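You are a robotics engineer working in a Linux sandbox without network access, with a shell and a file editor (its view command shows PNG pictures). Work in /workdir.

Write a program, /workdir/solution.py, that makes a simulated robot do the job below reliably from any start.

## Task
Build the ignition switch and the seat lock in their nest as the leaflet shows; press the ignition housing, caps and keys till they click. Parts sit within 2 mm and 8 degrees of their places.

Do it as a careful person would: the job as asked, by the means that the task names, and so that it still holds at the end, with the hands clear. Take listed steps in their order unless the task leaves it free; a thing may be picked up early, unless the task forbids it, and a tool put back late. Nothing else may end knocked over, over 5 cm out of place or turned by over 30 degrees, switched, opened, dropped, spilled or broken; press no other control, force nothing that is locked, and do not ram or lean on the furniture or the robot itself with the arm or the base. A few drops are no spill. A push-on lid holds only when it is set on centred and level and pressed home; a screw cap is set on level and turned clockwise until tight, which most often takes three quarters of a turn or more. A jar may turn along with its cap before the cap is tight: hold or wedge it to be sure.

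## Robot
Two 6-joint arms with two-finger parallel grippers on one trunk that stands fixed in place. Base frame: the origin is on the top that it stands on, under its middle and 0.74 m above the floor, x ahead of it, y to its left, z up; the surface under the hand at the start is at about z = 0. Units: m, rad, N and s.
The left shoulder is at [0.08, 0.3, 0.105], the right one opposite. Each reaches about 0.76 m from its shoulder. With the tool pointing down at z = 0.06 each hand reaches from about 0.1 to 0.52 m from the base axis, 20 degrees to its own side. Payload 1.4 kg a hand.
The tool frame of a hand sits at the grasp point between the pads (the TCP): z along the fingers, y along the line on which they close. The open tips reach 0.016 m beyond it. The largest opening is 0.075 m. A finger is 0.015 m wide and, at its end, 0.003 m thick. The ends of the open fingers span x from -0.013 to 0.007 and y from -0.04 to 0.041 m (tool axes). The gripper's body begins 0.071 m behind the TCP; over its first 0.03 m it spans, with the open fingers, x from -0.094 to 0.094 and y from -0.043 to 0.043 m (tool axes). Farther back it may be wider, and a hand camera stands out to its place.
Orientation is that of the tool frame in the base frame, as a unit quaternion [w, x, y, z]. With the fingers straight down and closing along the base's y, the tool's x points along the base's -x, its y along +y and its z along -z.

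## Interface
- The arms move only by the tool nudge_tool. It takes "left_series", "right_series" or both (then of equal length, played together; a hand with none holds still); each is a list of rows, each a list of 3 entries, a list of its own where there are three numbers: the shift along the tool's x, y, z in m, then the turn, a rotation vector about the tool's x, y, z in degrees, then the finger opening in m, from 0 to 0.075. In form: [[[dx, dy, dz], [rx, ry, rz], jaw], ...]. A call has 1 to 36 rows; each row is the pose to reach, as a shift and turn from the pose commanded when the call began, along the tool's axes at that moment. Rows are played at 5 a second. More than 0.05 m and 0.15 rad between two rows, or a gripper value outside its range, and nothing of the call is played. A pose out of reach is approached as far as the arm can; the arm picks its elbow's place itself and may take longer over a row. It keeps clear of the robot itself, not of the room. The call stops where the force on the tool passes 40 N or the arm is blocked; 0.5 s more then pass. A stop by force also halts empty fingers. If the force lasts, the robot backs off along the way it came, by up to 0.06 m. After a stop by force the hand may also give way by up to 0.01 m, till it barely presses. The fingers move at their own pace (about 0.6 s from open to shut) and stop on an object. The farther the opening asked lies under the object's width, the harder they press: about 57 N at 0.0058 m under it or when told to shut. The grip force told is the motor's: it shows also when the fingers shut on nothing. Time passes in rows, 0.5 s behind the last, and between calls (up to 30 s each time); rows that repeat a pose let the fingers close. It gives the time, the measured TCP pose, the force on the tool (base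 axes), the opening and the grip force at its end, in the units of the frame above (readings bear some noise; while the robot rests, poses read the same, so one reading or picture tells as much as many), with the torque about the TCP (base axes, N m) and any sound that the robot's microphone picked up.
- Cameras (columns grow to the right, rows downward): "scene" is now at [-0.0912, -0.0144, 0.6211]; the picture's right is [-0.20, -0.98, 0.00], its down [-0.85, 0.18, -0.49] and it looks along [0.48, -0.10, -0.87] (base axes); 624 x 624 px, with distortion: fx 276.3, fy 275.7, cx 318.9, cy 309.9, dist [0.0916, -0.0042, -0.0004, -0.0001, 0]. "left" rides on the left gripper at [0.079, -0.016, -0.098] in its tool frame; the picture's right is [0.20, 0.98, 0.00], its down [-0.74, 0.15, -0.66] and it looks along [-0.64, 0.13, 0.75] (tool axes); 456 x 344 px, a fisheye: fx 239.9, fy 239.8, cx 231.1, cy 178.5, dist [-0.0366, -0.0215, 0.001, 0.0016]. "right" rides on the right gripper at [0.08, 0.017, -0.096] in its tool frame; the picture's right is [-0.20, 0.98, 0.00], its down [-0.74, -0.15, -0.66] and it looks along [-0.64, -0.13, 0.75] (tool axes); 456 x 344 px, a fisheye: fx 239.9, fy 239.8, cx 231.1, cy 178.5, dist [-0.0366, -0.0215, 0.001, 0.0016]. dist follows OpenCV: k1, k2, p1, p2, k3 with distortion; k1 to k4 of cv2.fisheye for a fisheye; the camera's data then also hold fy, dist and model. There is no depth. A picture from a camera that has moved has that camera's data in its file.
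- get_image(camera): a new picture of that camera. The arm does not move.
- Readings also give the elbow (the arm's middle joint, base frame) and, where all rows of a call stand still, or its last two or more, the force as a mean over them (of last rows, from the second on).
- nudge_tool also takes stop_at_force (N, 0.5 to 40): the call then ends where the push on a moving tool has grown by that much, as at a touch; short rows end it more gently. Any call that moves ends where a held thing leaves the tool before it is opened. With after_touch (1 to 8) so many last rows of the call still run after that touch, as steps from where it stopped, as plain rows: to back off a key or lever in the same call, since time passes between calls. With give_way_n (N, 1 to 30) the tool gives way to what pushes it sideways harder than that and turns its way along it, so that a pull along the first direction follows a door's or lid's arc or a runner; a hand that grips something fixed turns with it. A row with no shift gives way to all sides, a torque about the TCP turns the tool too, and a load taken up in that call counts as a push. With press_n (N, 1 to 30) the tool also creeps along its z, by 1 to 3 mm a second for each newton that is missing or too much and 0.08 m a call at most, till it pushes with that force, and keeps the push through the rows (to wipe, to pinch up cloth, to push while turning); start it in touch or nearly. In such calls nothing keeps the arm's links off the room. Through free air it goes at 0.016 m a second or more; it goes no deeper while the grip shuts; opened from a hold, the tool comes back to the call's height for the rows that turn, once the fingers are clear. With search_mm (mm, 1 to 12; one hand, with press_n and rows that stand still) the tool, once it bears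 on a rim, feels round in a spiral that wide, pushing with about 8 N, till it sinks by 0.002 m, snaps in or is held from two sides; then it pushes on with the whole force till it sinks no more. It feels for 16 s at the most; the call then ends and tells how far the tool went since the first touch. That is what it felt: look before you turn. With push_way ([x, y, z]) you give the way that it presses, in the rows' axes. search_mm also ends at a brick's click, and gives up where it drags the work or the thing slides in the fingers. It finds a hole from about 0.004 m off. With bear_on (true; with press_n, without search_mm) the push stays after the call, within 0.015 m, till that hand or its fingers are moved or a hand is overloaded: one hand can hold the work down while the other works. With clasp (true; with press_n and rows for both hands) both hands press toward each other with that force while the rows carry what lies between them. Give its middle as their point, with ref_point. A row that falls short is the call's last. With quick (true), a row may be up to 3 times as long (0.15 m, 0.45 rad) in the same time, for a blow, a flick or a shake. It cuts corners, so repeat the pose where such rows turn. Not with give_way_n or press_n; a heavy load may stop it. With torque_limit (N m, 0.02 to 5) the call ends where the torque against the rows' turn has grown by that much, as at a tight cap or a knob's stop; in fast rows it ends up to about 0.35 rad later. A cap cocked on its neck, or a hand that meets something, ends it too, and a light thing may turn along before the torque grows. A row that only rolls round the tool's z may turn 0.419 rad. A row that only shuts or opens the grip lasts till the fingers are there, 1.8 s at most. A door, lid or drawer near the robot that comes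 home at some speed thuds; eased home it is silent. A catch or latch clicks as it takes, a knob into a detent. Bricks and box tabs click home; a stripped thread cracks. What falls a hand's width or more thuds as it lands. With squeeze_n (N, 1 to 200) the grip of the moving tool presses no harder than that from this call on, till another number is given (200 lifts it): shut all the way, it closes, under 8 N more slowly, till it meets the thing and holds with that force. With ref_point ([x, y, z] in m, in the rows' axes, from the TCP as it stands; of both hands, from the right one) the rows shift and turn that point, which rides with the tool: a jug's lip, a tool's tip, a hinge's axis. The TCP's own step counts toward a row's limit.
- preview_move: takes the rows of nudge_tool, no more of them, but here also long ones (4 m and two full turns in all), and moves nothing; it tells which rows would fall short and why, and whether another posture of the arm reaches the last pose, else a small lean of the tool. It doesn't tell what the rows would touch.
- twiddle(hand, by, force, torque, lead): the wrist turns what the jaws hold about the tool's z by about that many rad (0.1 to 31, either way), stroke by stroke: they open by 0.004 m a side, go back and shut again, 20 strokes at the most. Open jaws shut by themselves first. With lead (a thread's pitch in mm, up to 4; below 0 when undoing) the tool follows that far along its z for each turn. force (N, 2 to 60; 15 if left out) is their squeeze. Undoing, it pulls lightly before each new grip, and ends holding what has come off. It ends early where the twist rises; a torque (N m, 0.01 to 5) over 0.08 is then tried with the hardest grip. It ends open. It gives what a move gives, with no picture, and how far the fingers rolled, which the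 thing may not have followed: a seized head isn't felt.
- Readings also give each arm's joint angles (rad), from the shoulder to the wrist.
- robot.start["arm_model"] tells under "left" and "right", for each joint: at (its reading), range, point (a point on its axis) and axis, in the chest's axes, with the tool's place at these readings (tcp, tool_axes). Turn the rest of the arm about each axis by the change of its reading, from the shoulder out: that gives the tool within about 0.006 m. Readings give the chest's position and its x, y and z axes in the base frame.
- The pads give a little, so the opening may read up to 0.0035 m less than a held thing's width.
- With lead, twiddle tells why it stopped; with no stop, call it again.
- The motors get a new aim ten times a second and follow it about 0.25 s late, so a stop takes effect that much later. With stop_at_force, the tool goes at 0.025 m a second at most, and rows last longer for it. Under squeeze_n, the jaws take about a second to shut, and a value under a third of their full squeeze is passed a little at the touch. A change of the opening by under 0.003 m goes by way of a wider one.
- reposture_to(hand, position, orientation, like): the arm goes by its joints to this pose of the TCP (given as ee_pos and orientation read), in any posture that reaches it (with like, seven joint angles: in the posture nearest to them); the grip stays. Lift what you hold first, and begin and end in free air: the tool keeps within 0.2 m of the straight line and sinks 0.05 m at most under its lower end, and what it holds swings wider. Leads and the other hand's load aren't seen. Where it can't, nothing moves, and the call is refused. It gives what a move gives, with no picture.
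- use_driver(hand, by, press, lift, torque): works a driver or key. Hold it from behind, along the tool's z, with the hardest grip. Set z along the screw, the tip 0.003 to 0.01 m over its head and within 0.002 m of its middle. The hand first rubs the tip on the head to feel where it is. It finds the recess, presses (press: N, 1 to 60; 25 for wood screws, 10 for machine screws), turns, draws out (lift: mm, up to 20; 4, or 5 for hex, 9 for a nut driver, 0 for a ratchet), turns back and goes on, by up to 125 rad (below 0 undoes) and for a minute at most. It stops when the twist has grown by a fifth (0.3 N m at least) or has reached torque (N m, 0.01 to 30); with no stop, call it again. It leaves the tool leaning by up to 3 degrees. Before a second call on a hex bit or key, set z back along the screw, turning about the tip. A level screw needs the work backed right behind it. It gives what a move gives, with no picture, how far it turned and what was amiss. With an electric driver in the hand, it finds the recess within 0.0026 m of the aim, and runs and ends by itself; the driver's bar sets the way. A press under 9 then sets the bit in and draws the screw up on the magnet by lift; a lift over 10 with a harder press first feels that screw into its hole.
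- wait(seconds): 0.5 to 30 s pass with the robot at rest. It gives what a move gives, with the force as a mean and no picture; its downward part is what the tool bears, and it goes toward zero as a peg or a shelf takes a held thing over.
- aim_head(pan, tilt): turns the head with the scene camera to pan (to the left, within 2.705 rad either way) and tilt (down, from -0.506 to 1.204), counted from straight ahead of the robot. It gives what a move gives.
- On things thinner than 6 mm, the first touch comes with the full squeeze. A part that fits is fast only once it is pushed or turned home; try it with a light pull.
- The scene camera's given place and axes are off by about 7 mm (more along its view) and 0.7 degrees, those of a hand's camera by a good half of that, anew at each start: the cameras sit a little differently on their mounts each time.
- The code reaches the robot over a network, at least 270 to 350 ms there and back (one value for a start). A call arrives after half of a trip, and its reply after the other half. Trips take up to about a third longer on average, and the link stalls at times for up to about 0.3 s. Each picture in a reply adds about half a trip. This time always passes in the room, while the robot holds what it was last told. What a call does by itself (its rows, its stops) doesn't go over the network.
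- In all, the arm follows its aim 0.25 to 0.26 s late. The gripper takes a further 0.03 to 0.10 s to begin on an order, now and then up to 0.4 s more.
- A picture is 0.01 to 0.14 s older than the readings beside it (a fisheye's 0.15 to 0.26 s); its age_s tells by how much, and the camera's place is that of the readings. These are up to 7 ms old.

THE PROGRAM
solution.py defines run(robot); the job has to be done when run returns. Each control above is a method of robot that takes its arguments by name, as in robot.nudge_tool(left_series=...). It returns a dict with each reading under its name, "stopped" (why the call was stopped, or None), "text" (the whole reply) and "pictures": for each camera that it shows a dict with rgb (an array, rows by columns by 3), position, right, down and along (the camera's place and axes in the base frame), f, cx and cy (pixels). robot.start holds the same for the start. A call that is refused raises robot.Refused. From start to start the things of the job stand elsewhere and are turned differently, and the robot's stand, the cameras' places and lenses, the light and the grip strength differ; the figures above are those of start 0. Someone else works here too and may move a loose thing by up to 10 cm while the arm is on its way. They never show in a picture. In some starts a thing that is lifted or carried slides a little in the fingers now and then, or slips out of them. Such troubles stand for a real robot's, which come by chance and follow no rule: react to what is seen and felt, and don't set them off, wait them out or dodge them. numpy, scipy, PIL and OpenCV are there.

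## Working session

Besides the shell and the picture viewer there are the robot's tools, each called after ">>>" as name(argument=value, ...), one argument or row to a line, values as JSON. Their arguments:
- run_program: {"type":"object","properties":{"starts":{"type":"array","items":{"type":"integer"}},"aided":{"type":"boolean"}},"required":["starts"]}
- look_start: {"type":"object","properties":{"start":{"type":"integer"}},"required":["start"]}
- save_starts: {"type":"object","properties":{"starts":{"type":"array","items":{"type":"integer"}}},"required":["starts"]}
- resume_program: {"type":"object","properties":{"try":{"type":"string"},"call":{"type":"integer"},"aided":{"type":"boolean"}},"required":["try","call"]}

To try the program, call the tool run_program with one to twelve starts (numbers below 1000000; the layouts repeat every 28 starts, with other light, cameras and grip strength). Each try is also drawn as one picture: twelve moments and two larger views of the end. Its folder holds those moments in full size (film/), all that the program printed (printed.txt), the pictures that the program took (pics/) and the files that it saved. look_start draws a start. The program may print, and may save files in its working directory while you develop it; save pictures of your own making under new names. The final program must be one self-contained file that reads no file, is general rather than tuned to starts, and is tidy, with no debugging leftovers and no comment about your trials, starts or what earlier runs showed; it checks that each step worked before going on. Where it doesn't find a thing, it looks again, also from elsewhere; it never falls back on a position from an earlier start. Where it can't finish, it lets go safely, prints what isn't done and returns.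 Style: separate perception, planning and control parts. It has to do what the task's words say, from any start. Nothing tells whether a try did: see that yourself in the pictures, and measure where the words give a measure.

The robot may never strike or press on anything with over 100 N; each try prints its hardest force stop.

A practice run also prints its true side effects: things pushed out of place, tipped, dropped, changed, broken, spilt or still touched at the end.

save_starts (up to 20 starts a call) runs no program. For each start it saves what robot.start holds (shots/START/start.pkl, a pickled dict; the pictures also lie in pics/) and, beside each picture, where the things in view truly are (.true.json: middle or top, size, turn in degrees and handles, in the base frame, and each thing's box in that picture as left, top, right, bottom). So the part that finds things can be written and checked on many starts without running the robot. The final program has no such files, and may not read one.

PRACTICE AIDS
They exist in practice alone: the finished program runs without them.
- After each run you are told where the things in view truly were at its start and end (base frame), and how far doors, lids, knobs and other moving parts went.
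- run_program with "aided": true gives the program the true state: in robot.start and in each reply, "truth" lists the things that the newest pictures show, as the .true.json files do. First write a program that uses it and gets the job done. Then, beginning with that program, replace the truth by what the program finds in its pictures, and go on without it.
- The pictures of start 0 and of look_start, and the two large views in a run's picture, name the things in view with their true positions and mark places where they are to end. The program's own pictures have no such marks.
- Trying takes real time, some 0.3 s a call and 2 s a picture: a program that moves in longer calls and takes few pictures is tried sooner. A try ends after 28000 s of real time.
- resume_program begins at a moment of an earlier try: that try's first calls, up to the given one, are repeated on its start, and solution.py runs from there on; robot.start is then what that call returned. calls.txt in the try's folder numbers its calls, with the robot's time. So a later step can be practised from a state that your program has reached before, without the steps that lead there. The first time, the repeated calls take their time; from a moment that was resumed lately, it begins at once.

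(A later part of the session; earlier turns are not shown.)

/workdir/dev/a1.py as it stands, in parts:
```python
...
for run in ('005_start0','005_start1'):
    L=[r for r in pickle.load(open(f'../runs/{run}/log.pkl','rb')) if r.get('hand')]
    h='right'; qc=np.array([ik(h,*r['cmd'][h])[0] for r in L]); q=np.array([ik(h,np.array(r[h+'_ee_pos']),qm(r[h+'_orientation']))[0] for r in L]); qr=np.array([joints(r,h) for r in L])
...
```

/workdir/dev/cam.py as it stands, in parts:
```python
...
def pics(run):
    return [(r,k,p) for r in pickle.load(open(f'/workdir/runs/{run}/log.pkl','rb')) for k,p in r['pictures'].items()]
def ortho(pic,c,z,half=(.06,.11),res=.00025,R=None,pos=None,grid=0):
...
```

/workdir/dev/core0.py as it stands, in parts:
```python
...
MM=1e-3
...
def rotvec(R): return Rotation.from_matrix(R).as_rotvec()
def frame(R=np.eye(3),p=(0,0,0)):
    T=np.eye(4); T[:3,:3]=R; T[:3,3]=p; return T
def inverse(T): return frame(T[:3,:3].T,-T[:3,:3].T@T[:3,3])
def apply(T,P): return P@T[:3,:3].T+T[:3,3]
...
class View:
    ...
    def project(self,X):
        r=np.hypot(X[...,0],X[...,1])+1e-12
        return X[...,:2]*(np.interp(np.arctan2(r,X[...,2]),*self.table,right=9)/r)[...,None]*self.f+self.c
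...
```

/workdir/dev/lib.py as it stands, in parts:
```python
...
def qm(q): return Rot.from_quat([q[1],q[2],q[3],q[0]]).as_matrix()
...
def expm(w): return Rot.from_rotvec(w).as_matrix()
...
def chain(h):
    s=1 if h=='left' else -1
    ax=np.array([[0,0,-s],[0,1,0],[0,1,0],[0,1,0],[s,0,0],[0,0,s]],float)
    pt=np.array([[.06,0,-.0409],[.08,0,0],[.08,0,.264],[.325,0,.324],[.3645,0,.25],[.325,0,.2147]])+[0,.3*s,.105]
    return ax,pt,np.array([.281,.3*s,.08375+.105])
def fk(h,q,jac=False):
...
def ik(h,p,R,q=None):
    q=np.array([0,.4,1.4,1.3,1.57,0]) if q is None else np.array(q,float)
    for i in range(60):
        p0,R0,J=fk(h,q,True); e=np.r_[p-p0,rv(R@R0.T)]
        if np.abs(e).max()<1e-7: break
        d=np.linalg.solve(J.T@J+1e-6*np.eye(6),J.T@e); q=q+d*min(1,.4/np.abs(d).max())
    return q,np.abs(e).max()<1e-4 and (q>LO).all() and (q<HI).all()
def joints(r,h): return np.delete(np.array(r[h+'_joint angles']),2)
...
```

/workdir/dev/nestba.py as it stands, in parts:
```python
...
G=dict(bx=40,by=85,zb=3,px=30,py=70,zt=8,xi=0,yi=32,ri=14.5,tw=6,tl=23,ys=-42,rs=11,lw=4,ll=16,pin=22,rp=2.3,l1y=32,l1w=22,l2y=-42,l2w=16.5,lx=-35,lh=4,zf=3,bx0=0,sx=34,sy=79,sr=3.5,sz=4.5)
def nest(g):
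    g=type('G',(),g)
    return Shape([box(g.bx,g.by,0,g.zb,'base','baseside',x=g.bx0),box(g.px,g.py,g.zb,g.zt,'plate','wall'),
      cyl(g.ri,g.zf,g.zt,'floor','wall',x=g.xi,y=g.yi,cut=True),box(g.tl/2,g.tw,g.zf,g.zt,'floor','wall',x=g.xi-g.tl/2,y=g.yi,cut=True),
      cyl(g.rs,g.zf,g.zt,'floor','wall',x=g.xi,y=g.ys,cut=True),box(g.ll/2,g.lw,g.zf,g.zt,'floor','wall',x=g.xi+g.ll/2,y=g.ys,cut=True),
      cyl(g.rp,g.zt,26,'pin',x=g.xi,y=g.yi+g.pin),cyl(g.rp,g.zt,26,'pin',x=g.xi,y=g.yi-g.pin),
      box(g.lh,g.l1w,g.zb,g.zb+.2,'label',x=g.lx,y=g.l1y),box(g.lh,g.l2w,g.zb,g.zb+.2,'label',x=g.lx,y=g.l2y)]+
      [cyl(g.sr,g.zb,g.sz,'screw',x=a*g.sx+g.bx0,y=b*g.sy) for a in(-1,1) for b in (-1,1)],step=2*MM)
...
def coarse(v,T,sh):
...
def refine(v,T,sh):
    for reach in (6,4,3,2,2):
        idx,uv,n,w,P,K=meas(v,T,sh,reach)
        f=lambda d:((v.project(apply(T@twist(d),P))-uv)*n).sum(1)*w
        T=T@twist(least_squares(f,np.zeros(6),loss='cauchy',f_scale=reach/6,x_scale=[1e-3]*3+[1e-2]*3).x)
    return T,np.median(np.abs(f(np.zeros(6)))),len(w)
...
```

>>> run_program(
  starts=[2,3,5,8,10,14,15,18],
  aided=true,
)

```text
start 2: the program ran to its end; ended at 255 s after 173 calls; force stops 0; side effects: none; picture: runs/008_start2/film.png
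truly, at the start (base frame, m): contact block middle [0.128, -0.039, 0.01], turned 64.0 degrees; seat lock housing middle [0.37, -0.18, 0.015], turned -51.0 degrees; greased barrel middle [0.014, 0.177, 0.017], turned -120.0 degrees; greased barrel middle [0.389, 0.05, 0.017], turned 139.0 degrees; ignition housing middle [0.165, 0.129, 0.015], turned 80.0 degrees; black face cap middle [0.278, -0.111, 0.008], turned -128.0 degrees; silver face cap middle [0.271, 0.152, 0.008], turned 87.0 degrees; scooter key middle [0.283, -0.231, 0.031], turned -90.0 degrees; scooter key middle [0.283, -0.273, 0.031], turned -90.0 degrees; stock carton middle [0.6, 0.48, 0.045], turned -84.0 degrees; stock carton middle [0.61, -0.47, 0.045], turned -94.0 degrees; leaflet middle [0.549, 0.045, 0.133], turned -85.0 degrees
truly, at the end (base frame, m): contact block middle [0.128, -0.039, 0.01], turned 64.0 degrees; seat lock housing middle [0.37, -0.18, 0.015], turned -51.0 degrees; greased barrel middle [0.014, 0.177, 0.017], turned -120.0 degrees; greased barrel middle [0.389, 0.05, 0.017], turned 139.0 degrees; ignition housing middle [0.165, 0.129, 0.015], turned 80.0 degrees; black face cap middle [0.278, -0.111, 0.008], turned -128.0 degrees; silver face cap middle [0.271, 0.152, 0.008], turned 87.0 degrees; scooter key middle [0.283, -0.231, 0.031], turned -90.0 degrees; scooter key middle [0.283, -0.273, 0.031], turned -90.0 degrees; stock carton middle [0.6, 0.48, 0.045], turned -84.0 degrees; stock carton middle [0.61, -0.47, 0.045], turned -94.0 degrees

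start 3: the program ran to its end; ended at 265 s after 176 calls; force stops 0; side effects: none; picture: runs/008_start3/film.png
truly, at the start (base frame, m): contact block middle [0.287, 0.284, 0.01], turned 173.0 degrees; seat lock housing middle [0.166, 0.048, 0.015], turned -179.0 degrees; greased barrel middle [0.336, 0.079, 0.017], turned 47.0 degrees; greased barrel middle [0.315, 0.192, 0.017], turned -34.0 degrees; ignition housing middle [0.198, 0.107, 0.015], turned -29.0 degrees; black face cap middle [0.399, -0.028, 0.008], turned 63.0 degrees; silver face cap middle [0.436, 0.115, 0.008], turned -92.0 degrees; scooter key middle [0.333, -0.281, 0.031], turned -90.0 degrees; scooter key middle [0.333, -0.323, 0.031], turned -90.0 degrees; stock carton middle [0.65, 0.43, 0.045], turned -84.0 degrees; leaflet middle [0.585, 0.004, 0.133], turned -88.0 degrees; stock carton middle [0.66, -0.52, 0.045], turned -94.0 degrees
truly, at the end (base frame, m): contact block middle [0.287, 0.284, 0.01], turned 173.0 degrees; seat lock housing middle [0.166, 0.048, 0.015], turned -179.0 degrees; greased barrel middle [0.336, 0.079, 0.017], turned 47.0 degrees; greased barrel middle [0.315, 0.192, 0.017], turned -34.0 degrees; ignition housing middle [0.198, 0.107, 0.015], turned -29.0 degrees; black face cap middle [0.399, -0.028, 0.008], turned 63.0 degrees; silver face cap middle [0.436, 0.115, 0.008], turned -92.0 degrees; scooter key middle [0.333, -0.281, 0.031], turned -90.0 degrees; scooter key middle [0.333, -0.323, 0.031], turned -90.0 degrees; stock carton middle [0.65, 0.43, 0.045], turned -84.0 degrees

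start 5: the program ran to its end; ended at 275 s after 176 calls; force stops 0; side effects: none; picture: runs/008_start5/film.png
truly, at the start (base frame, m): contact block middle [0.378, -0.264, 0.01], turned -165.0 degrees; seat lock housing middle [0.174, -0.127, 0.015], turned 11.0 degrees; greased barrel middle [0.354, 0.017, 0.017], turned 121.0 degrees; greased barrel middle [0.432, 0.209, 0.017], turned 61.0 degrees; ignition housing middle [0.092, -0.066, 0.015], turned 175.0 degrees; black face cap middle [0.14, 0.038, 0.008], turned 42.0 degrees; silver face cap middle [0.398, -0.066, 0.008], turned -31.0 degrees; scooter key middle [0.333, -0.331, 0.031], turned -90.0 degrees; scooter key middle [0.333, -0.373, 0.031], turned -90.0 degrees; leaflet middle [0.597, -0.167, 0.133], turned -94.0 degrees; stock carton middle [0.65, 0.38, 0.045], turned -84.0 degrees; stock carton middle [0.66, -0.57, 0.045], turned -94.0 degrees
truly, at the end (base frame, m): contact block middle [0.378, -0.264, 0.01], turned -165.0 degrees; seat lock housing middle [0.174, -0.127, 0.015], turned 11.0 degrees; greased barrel middle [0.354, 0.017, 0.017], turned 121.0 degrees; greased barrel middle [0.432, 0.209, 0.017], turned 61.0 degrees; ignition housing middle [0.092, -0.066, 0.015], turned 175.0 degrees; black face cap middle [0.14, 0.038, 0.008], turned 42.0 degrees; silver face cap middle [0.398, -0.066, 0.008], turned -31.0 degrees; scooter key middle [0.333, -0.331, 0.031], turned -90.0 degrees; scooter key middle [0.333, -0.373, 0.031], turned -90.0 degrees
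!! stopped in row 8 (left hand): the arm was blocked (forearm on something outside); the commanded pose is now the measured one []

start 8: the program ran to its end; ended at 261 s after 175 calls; force stops 0; side effects: none; picture: runs/008_start8/film.png
truly, at the start (base frame, m): contact block middle [0.241, 0.25, 0.01], turned -54.0 degrees; seat lock housing middle [0.386, -0.083, 0.015], turned 118.0 degrees; greased barrel middle [0.175, 0.099, 0.017], turned -24.0 degrees; greased barrel middle [0.179, 0.01, 0.017], turned -87.0 degrees; ignition housing middle [0.405, 0.064, 0.015], turned -44.0 degrees; black face cap middle [0.419, 0.18, 0.008], turned 178.0 degrees; silver face cap middle [0.357, 0.183, 0.008], turned -6.0 degrees; scooter key middle [0.333, -0.181, 0.031], turned -90.0 degrees; scooter key middle [0.333, -0.223, 0.031], turned -90.0 degrees; stock carton middle [0.66, -0.42, 0.045], turned -94.0 degrees; leaflet middle [0.603, 0.045, 0.133], turned -93.0 degrees; stock carton middle [0.65, 0.53, 0.045], turned -84.0 degrees
truly, at the end (base frame, m): contact block middle [0.241, 0.25, 0.01], turned -54.0 degrees; seat lock housing middle [0.386, -0.083, 0.015], turned 118.0 degrees; greased barrel middle [0.175, 0.099, 0.017], turned -24.0 degrees; greased barrel middle [0.179, 0.01, 0.017], turned -87.0 degrees; ignition housing middle [0.405, 0.064, 0.015], turned -44.0 degrees; black face cap middle [0.419, 0.18, 0.008], turned 178.0 degrees; silver face cap middle [0.357, 0.183, 0.008], turned -6.0 degrees; scooter key middle [0.333, -0.181, 0.031], turned -90.0 degrees; scooter key middle [0.333, -0.223, 0.031], turned -90.0 degrees

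start 10: the program ran to its end; ended at 267 s after 182 calls; force stops 0; side effects: none; picture: runs/008_start10/film.png
truly, at the start (base frame, m): contact block middle [0.369, 0.202, 0.01], turned 85.0 degrees; seat lock housing middle [0.388, 0.05, 0.015], turned -3.0 degrees; greased barrel middle [0.126, 0.18, 0.017], turned -44.0 degrees; greased barrel middle [0.309, 0.287, 0.017], turned -84.0 degrees; ignition housing middle [0.152, 0.102, 0.015], turned -28.0 degrees; black face cap middle [0.361, -0.102, 0.008], turned -148.0 degrees; silver face cap middle [0.149, 0.034, 0.008], turned -36.0 degrees; scooter key middle [0.333, -0.181, 0.031], turned -90.0 degrees; scooter key middle [0.333, -0.223, 0.031], turned -90.0 degrees; leaflet middle [0.572, -0.05, 0.133], turned -90.0 degrees; stock carton middle [0.66, -0.42, 0.045], turned -94.0 degrees; stock carton middle [0.65, 0.53, 0.045], turned -84.0 degrees
truly, at the end (base frame, m): contact block middle [0.369, 0.202, 0.01], turned 85.0 degrees; seat lock housing middle [0.388, 0.05, 0.015], turned -3.0 degrees; greased barrel middle [0.126, 0.18, 0.017], turned -44.0 degrees; greased barrel middle [0.309, 0.287, 0.017], turned -84.0 degrees; ignition housing middle [0.152, 0.102, 0.015], turned -28.0 degrees; black face cap middle [0.361, -0.102, 0.008], turned -148.0 degrees; silver face cap middle [0.149, 0.034, 0.008], turned -36.0 degrees; scooter key middle [0.333, -0.181, 0.031], turned -90.0 degrees; scooter key middle [0.333, -0.223, 0.031], turned -90.0 degrees

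start 14: the program ran to its end; ended at 278 s after 178 calls; force stops 0; side effects: none; picture: runs/008_start14/film.png
truly, at the start (base frame, m): contact block middle [0.169, 0.018, 0.01], turned -46.0 degrees; seat lock housing middle [0.333, 0.245, 0.015], turned -136.0 degrees; greased barrel middle [0.397, 0.467, 0.017], turned -2.0 degrees; greased barrel middle [0.208, 0.263, 0.017], turned 176.0 degrees; ignition housing middle [0.289, 0.366, 0.015], turned -63.0 degrees; black face cap middle [0.413, 0.134, 0.008], turned 164.0 degrees; silver face cap middle [0.212, -0.168, 0.008], turned -20.0 degrees; scooter key middle [0.333, -0.131, 0.031], turned -90.0 degrees; scooter key middle [0.333, -0.173, 0.031], turned -90.0 degrees; leaflet middle [0.557, 0.164, 0.133], turned -94.0 degrees; stock carton middle [0.66, -0.37, 0.045], turned -94.0 degrees; stock carton middle [0.65, 0.58, 0.045], turned -84.0 degrees
truly, at the end (base frame, m): contact block middle [0.169, 0.018, 0.01], turned -46.0 degrees; seat lock housing middle [0.333, 0.245, 0.015], turned -136.0 degrees; greased barrel middle [0.397, 0.467, 0.017], turned -2.0 degrees; greased barrel middle [0.208, 0.263, 0.017], turned 176.0 degrees; ignition housing middle [0.289, 0.366, 0.015], turned -63.0 degrees; black face cap middle [0.413, 0.134, 0.008], turned 164.0 degrees; silver face cap middle [0.212, -0.168, 0.008], turned -20.0 degrees; scooter key middle [0.333, -0.131, 0.031], turned -90.0 degrees; scooter key middle [0.333, -0.173, 0.031], turned -90.0 degrees; leaflet middle [0.557, 0.164, 0.133], turned -94.0 degrees

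start 15: the program ran to its end; ended at 255 s after 172 calls; force stops 0; side effects: none; picture: runs/008_start15/film.png
truly, at the start (base frame, m): contact block middle [0.317, -0.049, 0.01], turned 39.0 degrees; seat lock housing middle [0.14, -0.134, 0.015], turned -146.0 degrees; greased barrel middle [0.154, 0.188, 0.017], turned 136.0 degrees; greased barrel middle [0.375, 0.289, 0.017], turned -38.0 degrees; ignition housing middle [0.397, 0.207, 0.015], turned -137.0 degrees; black face cap middle [0.162, 0.05, 0.008], turned 154.0 degrees; silver face cap middle [0.367, 0.02, 0.008], turned -152.0 degrees; scooter key middle [0.283, -0.231, 0.031], turned -90.0 degrees; scooter key middle [0.283, -0.273, 0.031], turned -90.0 degrees; leaflet middle [0.507, -0.12, 0.133], turned -89.0 degrees; stock carton middle [0.6, 0.48, 0.045], turned -84.0 degrees; stock carton middle [0.61, -0.47, 0.045], turned -94.0 degrees
truly, at the end (base frame, m): contact block middle [0.317, -0.049, 0.01], turned 39.0 degrees; seat lock housing middle [0.14, -0.134, 0.015], turned -146.0 degrees; greased barrel middle [0.154, 0.188, 0.017], turned 136.0 degrees; greased barrel middle [0.375, 0.289, 0.017], turned -38.0 degrees; ignition housing middle [0.397, 0.207, 0.015], turned -137.0 degrees; black face cap middle [0.162, 0.05, 0.008], turned 154.0 degrees; silver face cap middle [0.367, 0.02, 0.008], turned -152.0 degrees; scooter key middle [0.283, -0.231, 0.031], turned -90.0 degrees; scooter key middle [0.283, -0.273, 0.031], turned -90.0 degrees; stock carton middle [0.6, 0.48, 0.045], turned -84.0 degrees; stock carton middle [0.61, -0.47, 0.045], turned -94.0 degrees; leaflet middle [0.507, -0.12, 0.133], turned -89.0 degrees
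!! None ['row 2 (row 2: joint 4 at its end (1 is at the shoulder); short by 0.007 m and 0.0 rad)']

start 18: the program ran to its end; ended at 262 s after 185 calls; force stops 0; side effects: none; picture: runs/008_start18/film.png
truly, at the start (base frame, m): contact block middle [0.201, 0.092, 0.01], turned 23.0 degrees; seat lock housing middle [0.382, -0.101, 0.015], turned -65.0 degrees; greased barrel middle [0.211, -0.004, 0.017], turned 1.0 degrees; greased barrel middle [0.389, 0.031, 0.017], turned 166.0 degrees; ignition housing middle [0.302, 0.203, 0.015], turned 3.0 degrees; black face cap middle [0.403, 0.161, 0.008], turned 77.0 degrees; silver face cap middle [0.332, 0.132, 0.008], turned -131.0 degrees; scooter key middle [0.333, -0.231, 0.031], turned -90.0 degrees; scooter key middle [0.333, -0.273, 0.031], turned -90.0 degrees; leaflet middle [0.548, 0.091, 0.133], turned -86.0 degrees; stock carton middle [0.65, 0.48, 0.045], turned -84.0 degrees; stock carton middle [0.66, -0.47, 0.045], turned -94.0 degrees
truly, at the end (base frame, m): contact block middle [0.201, 0.092, 0.01], turned 23.0 degrees; seat lock housing middle [0.404, -0.147, 0.015], turned -67.0 degrees; greased barrel middle [0.211, -0.004, 0.017], turned 1.0 degrees; greased barrel middle [0.389, 0.031, 0.017], turned 166.0 degrees; ignition housing middle [0.302, 0.203, 0.015], turned 3.0 degrees; black face cap middle [0.403, 0.161, 0.008], turned 77.0 degrees; silver face cap middle [0.332, 0.132, 0.008], turned -131.0 degrees; scooter key middle [0.333, -0.231, 0.031], turned -90.0 degrees; scooter key middle [0.333, -0.273, 0.031], turned -90.0 degrees
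```

```bash
cd /workdir/dev; cat > nestfit.py <<'EOF'
from nestba import *
import lib, os
G.update({'bx': 41.54, 'by': 87.46, 'zb': 2.72, 'px': 30.02, 'py': 70.0, 'zt': 8.66, 'xi': -0.05, 'yi': 31.94, 'ri': 15.29, 'tw': 6.44, 'tl': 24.35, 'ys': -42.02, 'rs': 11.29, 'lw': 4.45, 'll': 17.36, 'pin': 22.0, 'rp': 2.3, 'l1y': 32.01, 'l1w': 23.23, 'l2y': -42.04, 'l2w': 17.27, 'lx': -35.9, 'lh': 4.54, 'zf': 3.29, 'bx0': 0, 'sx': 35.05, 'sy': 81.0, 'sr': 3.56, 'sz': 3.83})
def mask(v,tool,jaw):
    m=np.zeros(v.valid.shape,np.uint8); T=inverse(v.pose)@tool
    for s in (-1,1):
        P=np.array([[x,s*(jaw/2*1000+y),z] for x,y,z in [(5,0,17),(5,3,17),(-10,0,17),(-10,3,17),(6,7,0),(9,24,-40),(9,0,-40),(-40,0,-40),(9,0,-70),(9,25,-70),(-40,0,-70)]])*MM
        cv2.fillConvexPoly(m,cv2.convexHull(v.project(apply(T,P)).astype(np.int32)),1)
    m[265:]=1; v.valid&=cv2.dilate(m,np.ones((15,15)))==0
def load(run,tags):
    out=[]
    for i,(r,k,p) in enumerate(cam.pics(run)):
        if k=='scene' or (tags and not r['tag'].startswith(tags)): continue
        key=max([t['centre'] for t in r['truth'] if t['name']=='scooter key']+[[0,-9,0]],key=lambda c:c[1])
        v=View(p); v.hand=k; v.run=run; v.tag=r['tag']; st=r['state']; v.truth=r['truth']; v.i=i
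        v.tool=frame(lib.qm(st[k+'_orientation']),st[k+'_ee_pos']); v.jaw=st[k+'_opening']; v.q=lib.joints(st,k); v.state=st; v.cmd=r['cmd'][k]
        out.append(v)
    return out
def nestpos(run):
    import json; s=int(run.split('start')[1])%28
    key=max([t['centre'] for t in json.load(open(f'../shots/{s}/pics/000_scene.true.json'))['things'] if t['name']=='scooter key'],key=lambda c:c[1])
    return frame(p=[key[0]-.043,key[1]+.223,0])
if __name__=='__main__':
    sh=nest(G); out=[]
    for s in (2,3,5,8,10,14,15,18):
        run=f'008_start{s}'
        for v in load(run,('nest','hyst')):
            mask(v,v.tool,v.jaw); v.N=nestpos(run)
            v.T=coarse(v,inverse(v.pose)@v.N,sh); v.T,e,n=refine(v,v.T,sh); v.T,e,n=refine(v,v.T,sh)
            out.append(dict(run=run,i=v.i,hand=v.hand,tag=v.tag,T=v.T,N=v.N,pose=v.pose,tool=v.tool,q=v.q,e=e,n=n,cmd=v.cmd))
        print(run,np.round([o['e'] for o in out if o['run']==run],2))
    pickle.dump(out,open('nestfits.pkl','wb'))
EOF
python3 -c "
import pickle
L=pickle.load(open('../runs/008_start5/log.pkl','rb'))
for i,r in enumerate(L):
    if r['stopped']: print(i,L[i-1]['cmd']['left'],r['text'][:600])
"
export OMP_NUM_THREADS=1; time python3 nestfit.py
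```

```text
0 (array([0.2 , 0.42, 0.12]), array([[-0.8660254, -0.5      ,  0.       ],
       [-0.5      ,  0.8660254,  0.       ],
       [ 0.       ,  0.       , -1.       ]])) clock: 2.4
left_ee_pos: [0.2182, 0.4085, 0.1211]
left_orientation: [-0.001, -0.227, 0.974, 0.001]
left_force: [-0.3, -0.8, 0.5]
left_wrist_torque: [0.0, -0.01, 0.02]
left_opening: 0.0751
left_grasp_force: 0.0
left_joint angles: [-0.572, -0.138, 0.0, 1.97, 1.312, 1.573, -0.115]
left_elbow: [0.0464, 0.2883, 0.3671]
right_ee_pos: [0.3971, -0.2948, 0.1241]
right_orientation: [-0.009, 0.002, 1.0, 0.005]
right_force: [1.4, 0.0, 0.2]
right_wrist_torque: [-0.01, -0.04, -0.02]
right_opening: 0.0752
right_grasp_force: 0.1
right_joint angles: [0.009, 0.445, 0.0, 1.285, 1.428, 1.559, 0.012]
right_elbow: [
008_start2 [0.13 0.16 0.2  0.18 0.13 0.17 0.16 0.23 0.16 0.18 0.18 0.2  0.18 0.18 0.18 0.17 0.2  0.18 0.14 0.14 0.11 0.13 0.14 0.11 0.14 0.17 0.08 0.1  0.11 0.12 0.12 0.14 0.13
 0.12 0.12 0.12]
008_start3 [0.1  0.13 0.13 0.13 0.13 0.1  0.12 0.11 0.13 0.1  0.11 0.11 0.11 0.1  0.11 0.12 0.11 0.11 0.17 0.12 0.11 0.14 0.18 0.11 0.15 0.14 0.18 0.17 0.17 0.17 0.17 0.17 0.17
 0.16 0.17 0.16]
008_start5 [0.12 0.14 0.09 0.14 0.1  0.15 0.11 0.11 0.11 0.11 0.12 0.1  0.12 0.11 0.1  0.11 0.12 0.12 0.12 0.22 0.13 0.1  0.16 0.32 0.12 0.13 0.11 0.11 0.09 0.1  0.1  0.1  0.09
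 0.09 0.1  0.1 ]
008_start8 [0.1  0.12 0.13 0.16 0.12 0.1  0.12 0.12 0.1  0.1  0.11 0.1  0.1  0.12 0.11 0.11 0.11 0.11 0.12 0.17 0.16 0.14 0.16 0.12 0.16 0.16 0.18 0.1  0.12 0.11 0.1  0.11 0.11
 0.1  0.11 0.11]
008_start10 [0.24 0.22 0.21 0.22 0.19 0.28 0.31 0.15 0.24 0.17 0.18 0.17 0.18 0.18 0.16 0.17 0.18 0.16 0.23 0.11 0.19 0.23 0.16 0.29 0.11 0.1  0.15 0.14 0.15 0.11 0.11 0.11 0.12
 0.12 0.12 0.11]
008_start14 [0.16 0.1  0.1  0.13 0.13 0.13 0.1  0.14 0.14 0.12 0.13 0.13 0.13 0.12 0.12 0.12 0.12 0.11 0.15 0.19 0.09 0.13 0.11 0.15 0.21 0.12 0.16 0.11 0.1  0.1  0.1  0.11 0.1
 0.12 0.11 0.12]
008_start15 [0.12 0.11 0.15 0.13 0.15 0.11 0.18 0.11 0.17 0.13 0.12 0.12 0.12 0.11 0.12 0.13 0.13 0.13 0.12 0.19 0.23 0.16 0.16 0.17 0.22 0.19 0.19 0.23 0.24 0.23 0.21 0.2  0.22
 0.22 0.22 0.23]
008_start18 [0.09 0.14 0.15 0.12 0.13 0.13 0.13 0.12 0.12 0.11 0.11 0.11 0.1  0.11 0.1  0.12 0.11 0.11 0.14 0.13 0.18 0.08 0.28 0.13 0.12 0.13 0.1  0.16 0.17 0.15 0.15 0.15 0.15
 0.15 0.16 0.14]
real	4m31.685s
user	4m22.284s
sys	0m3.614s
```

```bash
cd /workdir/dev; cat > kin1.py <<'EOF'
from core0 import *
import lib,pickle
from scipy.optimize import least_squares
np.set_printoptions(precision=2,suppress=True,linewidth=190)
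D=pickle.load(open('nestfits.pkl','rb'))
for o in D:
    o['q']=lib.ik(o['hand'],o['tool'][:3,3],o['tool'][:3,:3],o['q'])[0]
    o['C']=o['N']@inverse(o['T']); o['M']=inverse(o['tool'])@o['pose']
    o['tt']=o['C']@inverse(o['M'])
    J=lib.fk(o['hand'],o['q'],True)[2]; o['J']=J
    o['e']=np.r_[(o['tt'][:3,3]-o['tool'][:3,3])*1000,np.degrees(rotvec(o['tt'][:3,:3]@o['tool'][:3,:3].T))]
if __name__=='__main__':
  for run in sorted({o['run'] for o in D})[:3]:
    for h in ('right','left'):
        S=[o for o in D if o['run']==run and o['hand']==h]
        print(run,h)
        H=[o for o in S if o['tag'].startswith('hyst')]
        for a,b in zip(H[::2],H[1::2]): print('  ',a['tag'],'de',a['e']-b['e'],'dq',np.degrees(np.linalg.solve(a['J'],(a['e']-b['e'])*np.r_[[.001]*3,[np.pi/180]*3])))
        if run.endswith('10'):
            for o in S[:10]: print('  ',o['q'],o['e'],np.degrees(np.linalg.solve(o['J'],o['e']*np.r_[[.001]*3,[np.pi/180]*3])))
EOF
python3 kin1.py
```

```text
008_start10 right
   hyst 0 1 de [-1.29  0.79  0.14  0.05  0.08  0.21] dq [ 0.17 -0.03  0.01  0.01 -0.09 -0.03]
   hyst 3 1 de [-0.26 -0.02  0.05 -0.06  0.01 -0.  ] dq [ 0.04  0.03 -0.05  0.08  0.03  0.04]
   hyst 4 1 de [ 0.2  -0.39 -0.25 -0.15 -0.06 -0.03] dq [-0.    0.06 -0.02  0.06  0.13  0.02]
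   hyst 5 1 de [ 0.13  0.1   0.03 -0.04  0.12  0.02] dq [-0.03  0.19 -0.33  0.24 -0.08 -0.05]
   [ 1.14  0.87  0.81  1.4   1.72 -0.28] [ -7.07 -10.74  -7.    -1.53  -0.26  -2.38] [ 0.38 -2.61  6.57 -2.29  1.07  2.72]
   [0.83 0.33 1.54 1.04 1.58 0.94] [ -4.65 -10.92  -5.61  -1.58   0.28  -2.21] [-0.15 -1.47  2.99 -0.16  1.29  1.81]
   [ 1.02  0.45  1.46  0.99  1.58 -0.43] [ -7.46 -10.9   -5.97  -1.18   0.37  -2.3 ] [ 0.22 -1.53  3.54 -0.79  0.88  2.38]
   [0.97 0.86 0.73 1.38 1.58 0.31] [-6.42 -9.13 -5.99 -1.79  0.35 -2.23] [ 0.21 -2.58  6.04 -1.76  1.13  2.28]
   [ 0.94  0.75  0.97  1.39  1.46 -0.17] [-7.11 -8.73 -5.65 -1.62  0.4  -2.11] [ 0.13 -2.    4.91 -1.61  0.73  2.23]
   [ 0.98  0.59  1.19  1.28  1.61 -0.2 ] [-7.22 -9.71 -6.04 -1.32 -0.22 -2.38] [ 0.28 -1.98  4.65 -1.61  1.12  2.58]
   [0.97 0.51 1.3  1.22 1.61 0.05] [-8.01 -8.37 -5.67 -1.39 -0.41 -2.07] [ 0.6  -1.8   4.08 -1.27  1.4   2.54]
   [0.7  0.56 1.25 1.35 1.37 0.78] [-3.1  -9.85 -5.91 -1.66  0.68 -2.06] [-0.62 -1.29  3.36 -0.77  0.82  1.48]
   [0.88 0.54 1.25 1.2  1.66 0.83] [ -2.46 -11.27  -5.52  -1.62   0.51  -2.44] [-0.49 -1.07  2.82 -0.01  0.91  1.84]
   [ 0.99  0.78  0.95  1.38  1.58 -0.26] [ -5.87 -10.02  -5.48  -1.47  -0.13  -2.49] [ 0.06 -2.22  5.31 -1.91  1.    2.52]
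008_start10 left
   hyst 0 1 de [-1.33 -1.43  0.28 -0.05 -0.05 -0.36] dq [ 0.3  -0.   -0.07  0.01  0.01 -0.06]
   hyst 3 1 de [-0.33  0.26 -0.03  0.05  0.08  0.02] dq [-0.   -0.01  0.04  0.06 -0.03  0.02]
   hyst 4 1 de [-0.17  0.03  0.33  0.12 -0.01 -0.03] dq [ 0.05  0.06 -0.15  0.18  0.09  0.02]
   hyst 5 1 de [ 0.12  0.19 -0.08  0.02  0.03  0.02] dq [-0.04  0.02 -0.01  0.02 -0.01 -0.01]
   [ 1.01  0.58  1.31  1.27  1.65 -0.68] [-1.79  8.52 -9.24  3.84  2.69 -1.09] [-0.4   2.79 -1.58  3.36 -0.17 -1.5 ]
   [0.62 0.27 1.7  1.13 1.61 0.77] [-0.85  7.79 -9.09  2.3   4.52 -1.64] [-1.24  3.96 -2.48  3.43 -0.89 -2.85]
   [ 0.9   0.18  1.88  0.97  1.62 -0.95] [ -4.82   7.54 -13.08   3.55   3.59  -1.27] [-0.45  2.97 -0.62  2.57 -0.81 -1.64]
   [ 0.97  0.47  1.3   1.33  1.51 -0.82] [ -5.26   7.77 -10.07   3.95   1.93  -1.23] [ 0.33  2.05 -0.36  2.73  0.58 -0.93]
   [ 1.02  0.42  1.44  1.32  1.74 -0.63] [ -1.46   7.89 -10.68   4.32   2.82  -1.2 ] [-0.37  2.93 -0.9   2.85 -0.11 -1.6 ]
   [ 0.9   0.19  1.73  1.09  1.56 -1.1 ] [ -6.58   6.13 -14.34   3.35   4.49  -1.65] [-0.5   3.11 -0.9   3.24 -1.69 -1.95]
   [0.79 0.58 1.21 1.29 1.4  0.09] [-1.34  4.91 -8.99  3.11  3.63 -1.57] [-0.36  4.35 -4.17  4.91 -0.48 -1.93]
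   [ 0.85  0.27  1.72  0.94  1.66 -0.19] [ -0.73   6.73 -12.33   3.69   3.63  -1.25] [-0.75  3.79 -2.21  3.42 -0.72 -1.89]
   [ 1.08  0.48  1.43  1.24  1.74 -0.99] [ -2.76  10.14 -11.15   4.15   2.24  -1.04] [-0.28  2.01  0.05  2.42  0.01 -1.34]
   [ 0.92  0.57  1.3   1.26  1.59 -0.15] [-0.51  6.08 -8.57  3.69  3.48 -1.55] [-0.51  4.09 -3.67  4.59 -0.55 -2.05]
008_start14 right
   hyst 0 1 de [-1.88  1.07  0.19  0.07 -0.05  0.26] dq [ 0.27 -0.13  0.19 -0.15  0.01  0.01]
   hyst 3 1 de [ 0.31 -0.37 -0.07 -0.08 -0.06  0.03] dq [-0.02 -0.01  0.04  0.01  0.08 -0.06]
   hyst 4 1 de [-0.16  0.2  -0.03  0.03 -0.15  0.05] dq [ 0.07 -0.14  0.25 -0.22  0.11  0.01]
   hyst 5 1 de [-0.14  0.32 -0.04 -0.03 -0.01 -0.05] dq [ 0.04  0.13 -0.22  0.11  0.03  0.09]
008_start14 left
   hyst 0 1 de [-1.22 -1.66  0.27  0.02 -0.18 -0.29] dq [ 0.41 -0.08  0.04 -0.08  0.13  0.11]
   hyst 3 1 de [-0.09  0.5   0.    0.13 -0.12  0.05] dq [ 0.02 -0.09  0.13 -0.04  0.18  0.08]
   hyst 4 1 de [-0.33 -0.49  0.27  0.04 -0.15 -0.11] dq [ 0.16 -0.07  0.03 -0.04  0.13  0.05]
   hyst 5 1 de [-0.14 -0.2   0.04 -0.02 -0.11  0.03] dq [ 0.06 -0.09  0.1  -0.12  0.06  0.09]
008_start15 right
   hyst 0 1 de [-2.    0.73 -0.13 -0.03 -0.07  0.33] dq [ 0.36 -0.09  0.16 -0.08  0.07  0.04]
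   hyst 3 1 de [-0.15 -0.39  0.22  0.01  0.14 -0.07] dq [-0.07 -0.04  0.02  0.08 -0.13 -0.01]
   hyst 4 1 de [ 0.05  0.1  -0.03 -0.12 -0.14  0.  ] dq [ 0.07  0.07 -0.09  0.06  0.18  0.07]
   hyst 5 1 de [ 0.13  0.32 -0.12  0.03  0.06 -0.02] dq [-0.02  0.09 -0.11  0.03 -0.06 -0.01]
008_start15 left
   hyst 0 1 de [-1.28 -0.99  0.09 -0.02 -0.09 -0.33] dq [ 0.29 -0.03  0.02 -0.05  0.07 -0.04]
   hyst 3 1 de [-0.47  0.35  0.02  0.08 -0.03 -0.07] dq [ 0.07 -0.08  0.13  0.    0.07 -0.  ]
   hyst 4 1 de [ 0.27 -0.05  0.04  0.08 -0.03 -0.05] dq [ 0.    0.1  -0.16  0.11  0.07 -0.04]
   hyst 5 1 de [-0.12 -0.33 -0.4   0.01 -0.08  0.04] dq [ 0.06  0.02  0.05 -0.1   0.06  0.1 ]
```

```bash
cd /workdir/dev; cat > kin2.py <<'EOF'
from kin1 import *
import cam
# backlash side from history of readings
def sides(run):
    L=pickle.load(open(f'../runs/{run}/log.pkl','rb')); st={h:np.zeros(6) for h in('left','right')}; last={}; out=[]
    for r in L:
        if 'clock' in r:
            for h in st:
                q=lib.joints(r,h)
                if h in last: st[h]=np.clip(st[h]+(q-last[h])/.003,-1,1)
                last[h]=q
        for k in r['pictures']: out.append(st[k].copy() if k in st else None)
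    return out
runs=sorted({o['run'] for o in D})
for run in runs:
    s=sides(run)
    for o in D:
        if o['run']==run: o['s']=s[o['i']]
def torque(h,q):
    ax,pt,tcp=lib.chain(h); R=np.eye(3); t=np.zeros(3); A=[];P=[];C=[]
    com=np.array([[.06,0,0],[.08,0,.13],[.2,0,.32],[.35,0,.29],[.33,0,.23],[.31,0,.16]])+[0,pt[0,1],.105]; m=[.1,1.4,1.,.45,.4,.8]
    for i in range(6):
        A.append(R@ax[i]); P.append(R@pt[i]+t); Ri=lib.expm(ax[i]*(q[i]-lib.Q0[i])); t=t+R@(pt[i]-Ri@pt[i]); R=R@Ri; C.append(R@com[i]+t)
    return np.array([sum(A[i]@np.cross(C[j]-P[i],[0,0,-9.81*m[j]]) for j in range(i,6)) for i in range(6)])
for o in D: o['tau']=torque(o['hand'],o['q'])
U=np.r_[[1000]*3,[180/np.pi]*3]
def design(o):
    J=o['J']; R=o['tool'][:3,:3]; p=o['tool'][:3,3]; c=o['pose'][:3,3]; b=np.r_[lib.BASE[o['hand']],0]
    sk=lambda v:np.cross(np.eye(3),v)
    blk=dict(off=J,comp=J*o['tau'],back=J*o['s'],camp=np.vstack([R,0*R]),camr=np.vstack([-sk(p-c)@R*1,R]),basep=np.vstack([np.eye(3),np.zeros((3,3))]),baser=np.vstack([-sk(p-b),np.eye(3)]),
       gain=J*(o['q']-[.8,.5,1.3,1.2,1.57,0]),s1=J*np.sin(o['q']),c1=J*np.cos(o['q']))
    return blk
W=np.r_[[1/.25]*3,[1/.1]*3]
def fit(S,pri,show=False):
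    A=np.vstack([np.hstack([design(o)[k] for k in pri])*(U*W)[:,None] for o in S]); y=np.concatenate([o['e']*W for o in S]); s=np.concatenate([np.broadcast_to(pri[k],design(S[0])[k].shape[1]) for k in pri])
    w=np.ones(len(y))
    for it in range(4):
        H=(A.T*w)@A+np.diag(1/s**2); x=np.linalg.solve(H,(A.T*w)@y); r=y-A@x; w=np.repeat(1/(1+(r.reshape(-1,6)**2).mean(1)/4),6)
    ev=-.5*((w*r*r).sum()+(x*x/s**2).sum())-.5*np.linalg.slogdet(H)[1]-np.log(s).sum()+1.5*np.log(w).sum()
    return x,r.reshape(-1,6)/W,ev
base=dict(off=.03,back=.002,camp=.002,camr=.005,basep=.003)
if __name__=='__main__':
  for name,pri in dict(base=base,comp={**base,'comp':.005},baser={**base,'baser':.01},gain={**base,'gain':.02},sc={**base,'s1':.01,'c1':.01},cb={**base,'comp':.005,'baser':.01},all={**base,'comp':.005,'baser':.01,'gain':.02}).items():
    R=[];E=0;X=[]
    for run in runs:
        for h in ('right','left'):
            S=[o for o in D if o['run']==run and o['hand']==h]; x,r,ev=fit(S,pri); R.append(r[:10]); E+=ev; X.append(x)
    print(name,np.sqrt((np.vstack(R)**2).mean(0)),round(E))
    if name in('base','all'):
        X=np.array(X)*1000; np.set_printoptions(precision=1,linewidth=250)
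        if name=='base': print(X[:,:21])
        print('mean',X[::2].mean(0),'\nmean',X[1::2].mean(0),'\nstd ',X.std(0)); np.set_printoptions(precision=2)
EOF
python3 kin2.py
```

```text
base [0.68 1.05 1.82 0.29 0.28 0.1 ] -3005
[[-10.6  11.6   2.9  11.2  11.7  28.8  -2.4   0.4   1.2  -0.3  -0.9  -0.2  -2.9   2.   -3.3   3.6  -3.3  -1.   -8.6  -6.6  -4.5]
 [ -2.2  -1.1  17.3  64.5 -12.2 -22.7  -2.7  -0.5   0.1  -0.4  -0.3  -0.6  -6.9  -1.9   1.6  -2.2   6.1   2.7  10.7  -2.5  -6.1]
 [ 21.4  19.8  -2.  -27.9  70.7  49.9  -2.4  -0.8  -0.2  -0.2  -0.3  -0.7  -0.2   2.3   2.1   0.9  -0.4  -0.4 -13.   -5.4   0.2]
 [ -6.2  -3.5  22.4 -36.9  19.3  60.4  -2.8   0.1   0.6  -0.2  -0.8  -0.4  -4.7  -1.7  -8.   -8.7   8.2   0.1 -13.4  -5.8  -0.6]
 [ -8.    5.4   1.1 -28.5 -11.9 -16.8  -2.7   0.1  -0.1  -0.7  -0.8  -0.5   3.5   1.9  -7.4  -0.4  -6.1  -1.8 -16.6  -4.7  -4.2]
 [ -0.7  10.8   2.9  -5.5   6.6  21.9  -2.7   0.8   0.1  -0.8  -0.9  -0.7   2.6   1.3  -1.8  -5.2  -0.5  -1.9  -7.6  -2.4  -4.6]
 [  1.5  -0.1   6.5 -38.3  -5.3  11.6  -2.6  -0.2  -0.3  -0.3  -1.2  -0.7   0.4  -2.6  -2.2  -0.2  -8.1   2.4 -14.2  -8.5  -3.1]
 [ -9.   30.9  -9.2  -7.6  -5.6 -35.7  -2.7   0.1   0.8  -1.2  -0.9  -1.1   2.7   2.   -4.7   0.5   0.9  -0.6 -11.5  -4.9  -0.4]
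 [ -2.4   8.1  -3.6 -37.7 -14.   -2.6  -1.8   0.6   0.4   0.1  -0.2  -0.1  -2.9  -1.1  -0.4  -0.1  -4.5   0.5 -17.7  -8.   -5.5]
 [ -6.3   7.1   9.6 -33.9 -13.8 -22.2  -2.2  -0.4  -0.2  -0.4  -0.6  -0.4  -0.4  -0.5  -2.3   3.7  -4.9   1.1 -14.5  -5.6  -5.1]
 [ -7.6  -0.4  10.1  -9.7 -32.    6.8  -2.1   0.8   0.3  -0.1  -1.1  -0.6   1.6   1.6   0.5  -3.9  -1.7  -0.8  -8.2  -8.   -3.4]
 [  1.2   9.4  11.9  44.9  27.   67.2  -2.9   0.3  -0.   -1.   -1.   -0.6   4.   -0.1 -10.4  -3.9  -3.9  -2.2   3.7  -2.   -4.6]
 [ 18.    2.8  17.7  14.2  76.1 -40.4  -2.6   0.2   0.6  -1.1  -0.9  -0.3   5.3   0.1  -8.    0.6  -4.6  -0.7   0.2   0.8   0.2]
 [  3.   16.7  -0.4  -3.    0.9 -99.3  -2.8  -0.3  -0.1  -0.1  -0.4  -1.   -7.9   2.5   1.3  -5.1  -5.4   1.6  -6.1  -5.5  -1.9]
 [  8.9  -8.5  14.1 -61.4  12.6  -5.2  -2.1   0.   -1.   -0.7  -0.9  -0.5  -0.1   0.1   0.6   4.2  -9.8  -0.2 -19.7  -5.4  -5.3]
 [  1.5  -2.8  23.  -17.9  13.   41.   -2.6   0.8  -1.3  -0.7  -0.4  -0.9  -4.4   3.1  -6.5  -0.2  -4.1  -3.2  -7.   -6.2  -4.3]]
mean [  2.7   4.8   5.8 -22.3  13.5   4.   -2.4   0.1   0.1  -0.4  -0.8  -0.4   0.6   0.5  -2.3   0.6  -4.8  -0.3 -12.2  -5.7  -3.2] 
mean [-2.3  8.4  9.7  0.6  4.4  1.3 -2.7  0.1 -0.  -0.6 -0.6 -0.7 -1.9  0.6 -3.8 -2.6 -0.4 -0.3 -5.7 -4.3 -3.5] 
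std  [ 8.9  9.7  9.3 31.5 28.4 41.7  0.3  0.5  0.6  0.4  0.3  0.3  3.8  1.7  3.8  3.5  4.6  1.6  7.9  2.4  2.1]
comp [0.66 1.04 1.77 0.28 0.27 0.1 ] -2858
baser [0.58 1.03 1.82 0.26 0.27 0.06] -2490
gain [0.66 1.03 1.78 0.28 0.27 0.09] -2889
sc [0.66 1.03 1.78 0.28 0.27 0.08] -2869
cb [0.57 1.03 1.81 0.25 0.26 0.06] -2439
all [0.57 1.02 1.81 0.25 0.26 0.06] -2483
mean [  3.    3.2  24.5 -24.    1.9   6.5  -2.3  -0.2   0.1  -0.4  -1.   -0.4   0.4   0.3  -1.    1.1  -5.1  -0.   -7.1  -4.3  -3.9   0.   -0.7  -0.1   3.5   1.4   0.3   0.3 -14.    0.3   6.2   9.6  -8.1  -7.3  -3.5  -1.1] 
mean [ -1.    5.    6.9   0.8 -12.3   2.9  -2.5  -0.4  -0.1  -0.4  -0.6  -0.3  -2.    0.9  -2.3  -2.5  -1.2  -0.6  -1.1  -3.5  -3.    0.    0.3   1.9   4.2   0.3   0.1   4.9 -18.    0.1   0.2   1.9  -3.   -3.   -5.8  -2.1] 
std  [ 8.9 12.8 13.1 30.6 29.8 42.   0.2  0.3  0.3  0.3  0.3  0.3  3.8  1.6  3.2  3.5  4.   1.6  6.8  2.3  1.5  0.   0.8  1.8  3.1  1.1  0.2  7.   7.3  1.   7.5  9.2  4.4  7.4  7.5  1.5]
```

```bash
cd /workdir/dev; cat > kin3.py <<'EOF'
import kin2
from kin2 import *
d0=kin2.design
def design(o):
    b=d0(o); b['scale']=np.r_[o['C'][:3,3]-o['N'][:3,3]-[0,0,.008],0,0,0][:,None]; return b
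kin2.design=design
for name,pri in dict(scale={**base,'basep':.01,'scale':.03},sb={**base,'basep':.01,'scale':.03,'baser':.01},sbc={**base,'basep':.01,'scale':.03,'baser':.01,'comp':.005}).items():
    R=[];E=0;X=[]
    for run in runs:
        for h in ('right','left'):
            S=[o for o in D if o['run']==run and o['hand']==h]; x,r,ev=fit(S,pri); R.append(r[:10]); E+=ev; X.append(x)
    R=np.vstack(R); print(name,np.sqrt((R**2).mean(0)),np.median(np.abs(R),0)*1.48,round(E))
    X=np.array(X)*1000; np.set_printoptions(precision=1,linewidth=250)
    if name=='sb': print(X[:,12:])
    print('mean',X[::2].mean(0),'\nmean',X[1::2].mean(0),'\nstd ',X.std(0)); np.set_printoptions(precision=2)
print(np.sort(np.abs(R[:,2]))[-10:])
EOF
python3 kin3.py
```

```text
scale [0.69 1.04 1.82 0.28 0.28 0.1 ] [0.39 0.24 0.56 0.14 0.19 0.09] -2888
mean [ -1.8   7.2   0.8 -19.8  13.3  -0.2  -2.4   0.1   0.1  -0.4  -0.7  -0.4   0.6   0.7  -2.4   0.6  -4.7  -0.5 -14.   -5.3  -3.6  -0.7] 
mean [-6.2  8.4  6.5  3.7  4.6 -2.3 -2.7  0.1 -0.  -0.7 -0.6 -0.7 -1.7  0.4 -4.4 -2.3 -0.5 -0.1 -7.  -5.2 -4.2 -3.7] 
std  [10.  10.9 12.2 32.3 28.2 41.7  0.3  0.5  0.7  0.4  0.3  0.3  3.8  1.7  3.7  3.5  4.5  1.6  9.3  2.5  3.3  4.6]
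sb [0.59 1.02 1.82 0.26 0.26 0.06] [0.33 0.16 0.29 0.11 0.16 0.05] -2434
[[ -3.2   1.6  -3.6   3.   -5.2  -0.8  -5.4  -6.5  -8.    0.3   3.6 -13.4  -0.9]
 [ -6.4  -1.3   0.   -1.7   1.8   2.   16.   -2.3  -6.   -8.4  -9.2 -13.5  -0.7]
 [ -0.8   1.9   1.6   1.2  -0.6  -0.   -6.5  -5.5  -5.2   1.7  -4.  -22.6   2.3]
 [ -4.6  -1.3  -7.7  -7.7   7.5  -0.1 -11.9  -4.7   0.6   0.6   5.7 -11.2   0.7]
 [  3.    1.5  -7.8  -0.1  -4.6  -1.5 -13.8  -6.9  -7.5   4.1 -15.2 -10.8  -0.9]
 [  2.8   1.2  -2.3  -6.4  -2.3  -1.7  -4.5  -3.1  -6.4   0.3  -4.7 -28.4   0.8]
 [  0.   -2.8  -2.1  -0.   -6.5   2.5 -13.2 -10.5  -2.3  -2.7 -10.4  -3.7   0.2]
 [  2.    2.2  -4.1  -0.8  -0.9  -0.9  -3.2  -3.9  -5.9   2.6  15.7 -27.6   0.9]
 [ -2.8  -1.   -0.2  -0.2  -4.5   0.3 -16.2  -8.2  -4.5  -2.8   5.4 -16.5  -0.6]
 [  0.1  -0.7  -2.5   4.7  -4.5   1.3 -13.8  -3.5  -2.6  -7.   14.4 -14.3   1.3]
 [  1.8   1.6  -0.5  -3.8  -1.   -0.8  -8.4  -9.   -2.7  -5.5  -6.7  -2.5  -1. ]
 [  3.7   0.3 -10.4  -2.8  -4.7  -2.5   8.4  -1.9  -9.7   0.7  -2.8 -14.2  -0.6]
 [  5.   -0.   -7.4   0.7  -4.8  -0.6   1.9   0.1  -1.1   5.   -5.3  -6.9   1.7]
 [ -7.6   2.6   1.3  -5.2  -4.6   1.4  -2.8  -4.1  -2.2  -3.1   8.2 -20.3   0. ]
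 [  0.3   0.    0.2   3.4  -7.8  -0.2 -19.1  -8.9  -2.   -5.7 -14.5 -14.7   0.4]
 [ -4.6   3.8  -6.6   0.   -4.   -3.7  -3.2  -3.   -7.8   1.5  17.4 -12.4  -0.3]]
mean [  1.5   4.7   5.3 -20.6   1.    3.6  -2.4  -0.    0.1  -0.5  -0.9  -0.4   0.4   0.3  -2.5   0.5  -4.4  -0.1 -10.1  -6.9  -4.2  -0.7  -5.9 -11.4   0.2] 
mean [ -2.5  10.5  10.4   4.5 -12.6   1.6  -2.6  -0.2  -0.2  -0.6  -0.7  -0.8  -1.8   0.9  -4.   -2.5  -1.4  -0.5  -1.9  -3.3  -5.   -1.6   5.6 -17.7   0.3] 
std  [ 9.  11.8  9.6 34.5 29.  42.3  0.3  0.3  0.4  0.4  0.3  0.3  3.7  1.7  3.6  3.4  3.6  1.6  8.9  2.9  2.8  3.9 10.2  7.1  1. ]
sbc [0.58 1.01 1.83 0.25 0.26 0.06] [0.25 0.18 0.25 0.09 0.15 0.05] -2386
mean [  2.7 -10.7  10.7 -17.    1.9   4.9  -2.3  -0.3   0.   -0.4  -1.   -0.4   0.3   0.4  -1.9   0.8  -4.4  -0.1  -9.   -6.1  -5.5  -0.2  -4.3 -11.1   0.3   0.    1.1  -0.5   3.5   1.5   0.1] 
mean [ -1.9  -2.8   5.9   5.8 -11.7   2.2  -2.6  -0.3  -0.1  -0.5  -0.7  -0.8  -1.9   0.9  -3.1  -2.4  -1.4  -0.5  -1.3  -3.9  -5.1  -1.9   4.2 -17.9   0.2   0.    1.    1.3   4.7   1.6   0.2] 
std  [ 9.6 15.7 10.8 35.8 29.4 42.   0.3  0.3  0.3  0.3  0.3  0.3  3.6  1.6  3.3  3.4  3.6  1.5  8.9  2.8  3.9  4.8  8.5  7.3  1.   0.   0.7  2.1  3.4  2.2  0.2]
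[ 0.6   0.64  0.77  0.77  0.83  0.92  1.13  1.14  1.28 22.73]
```

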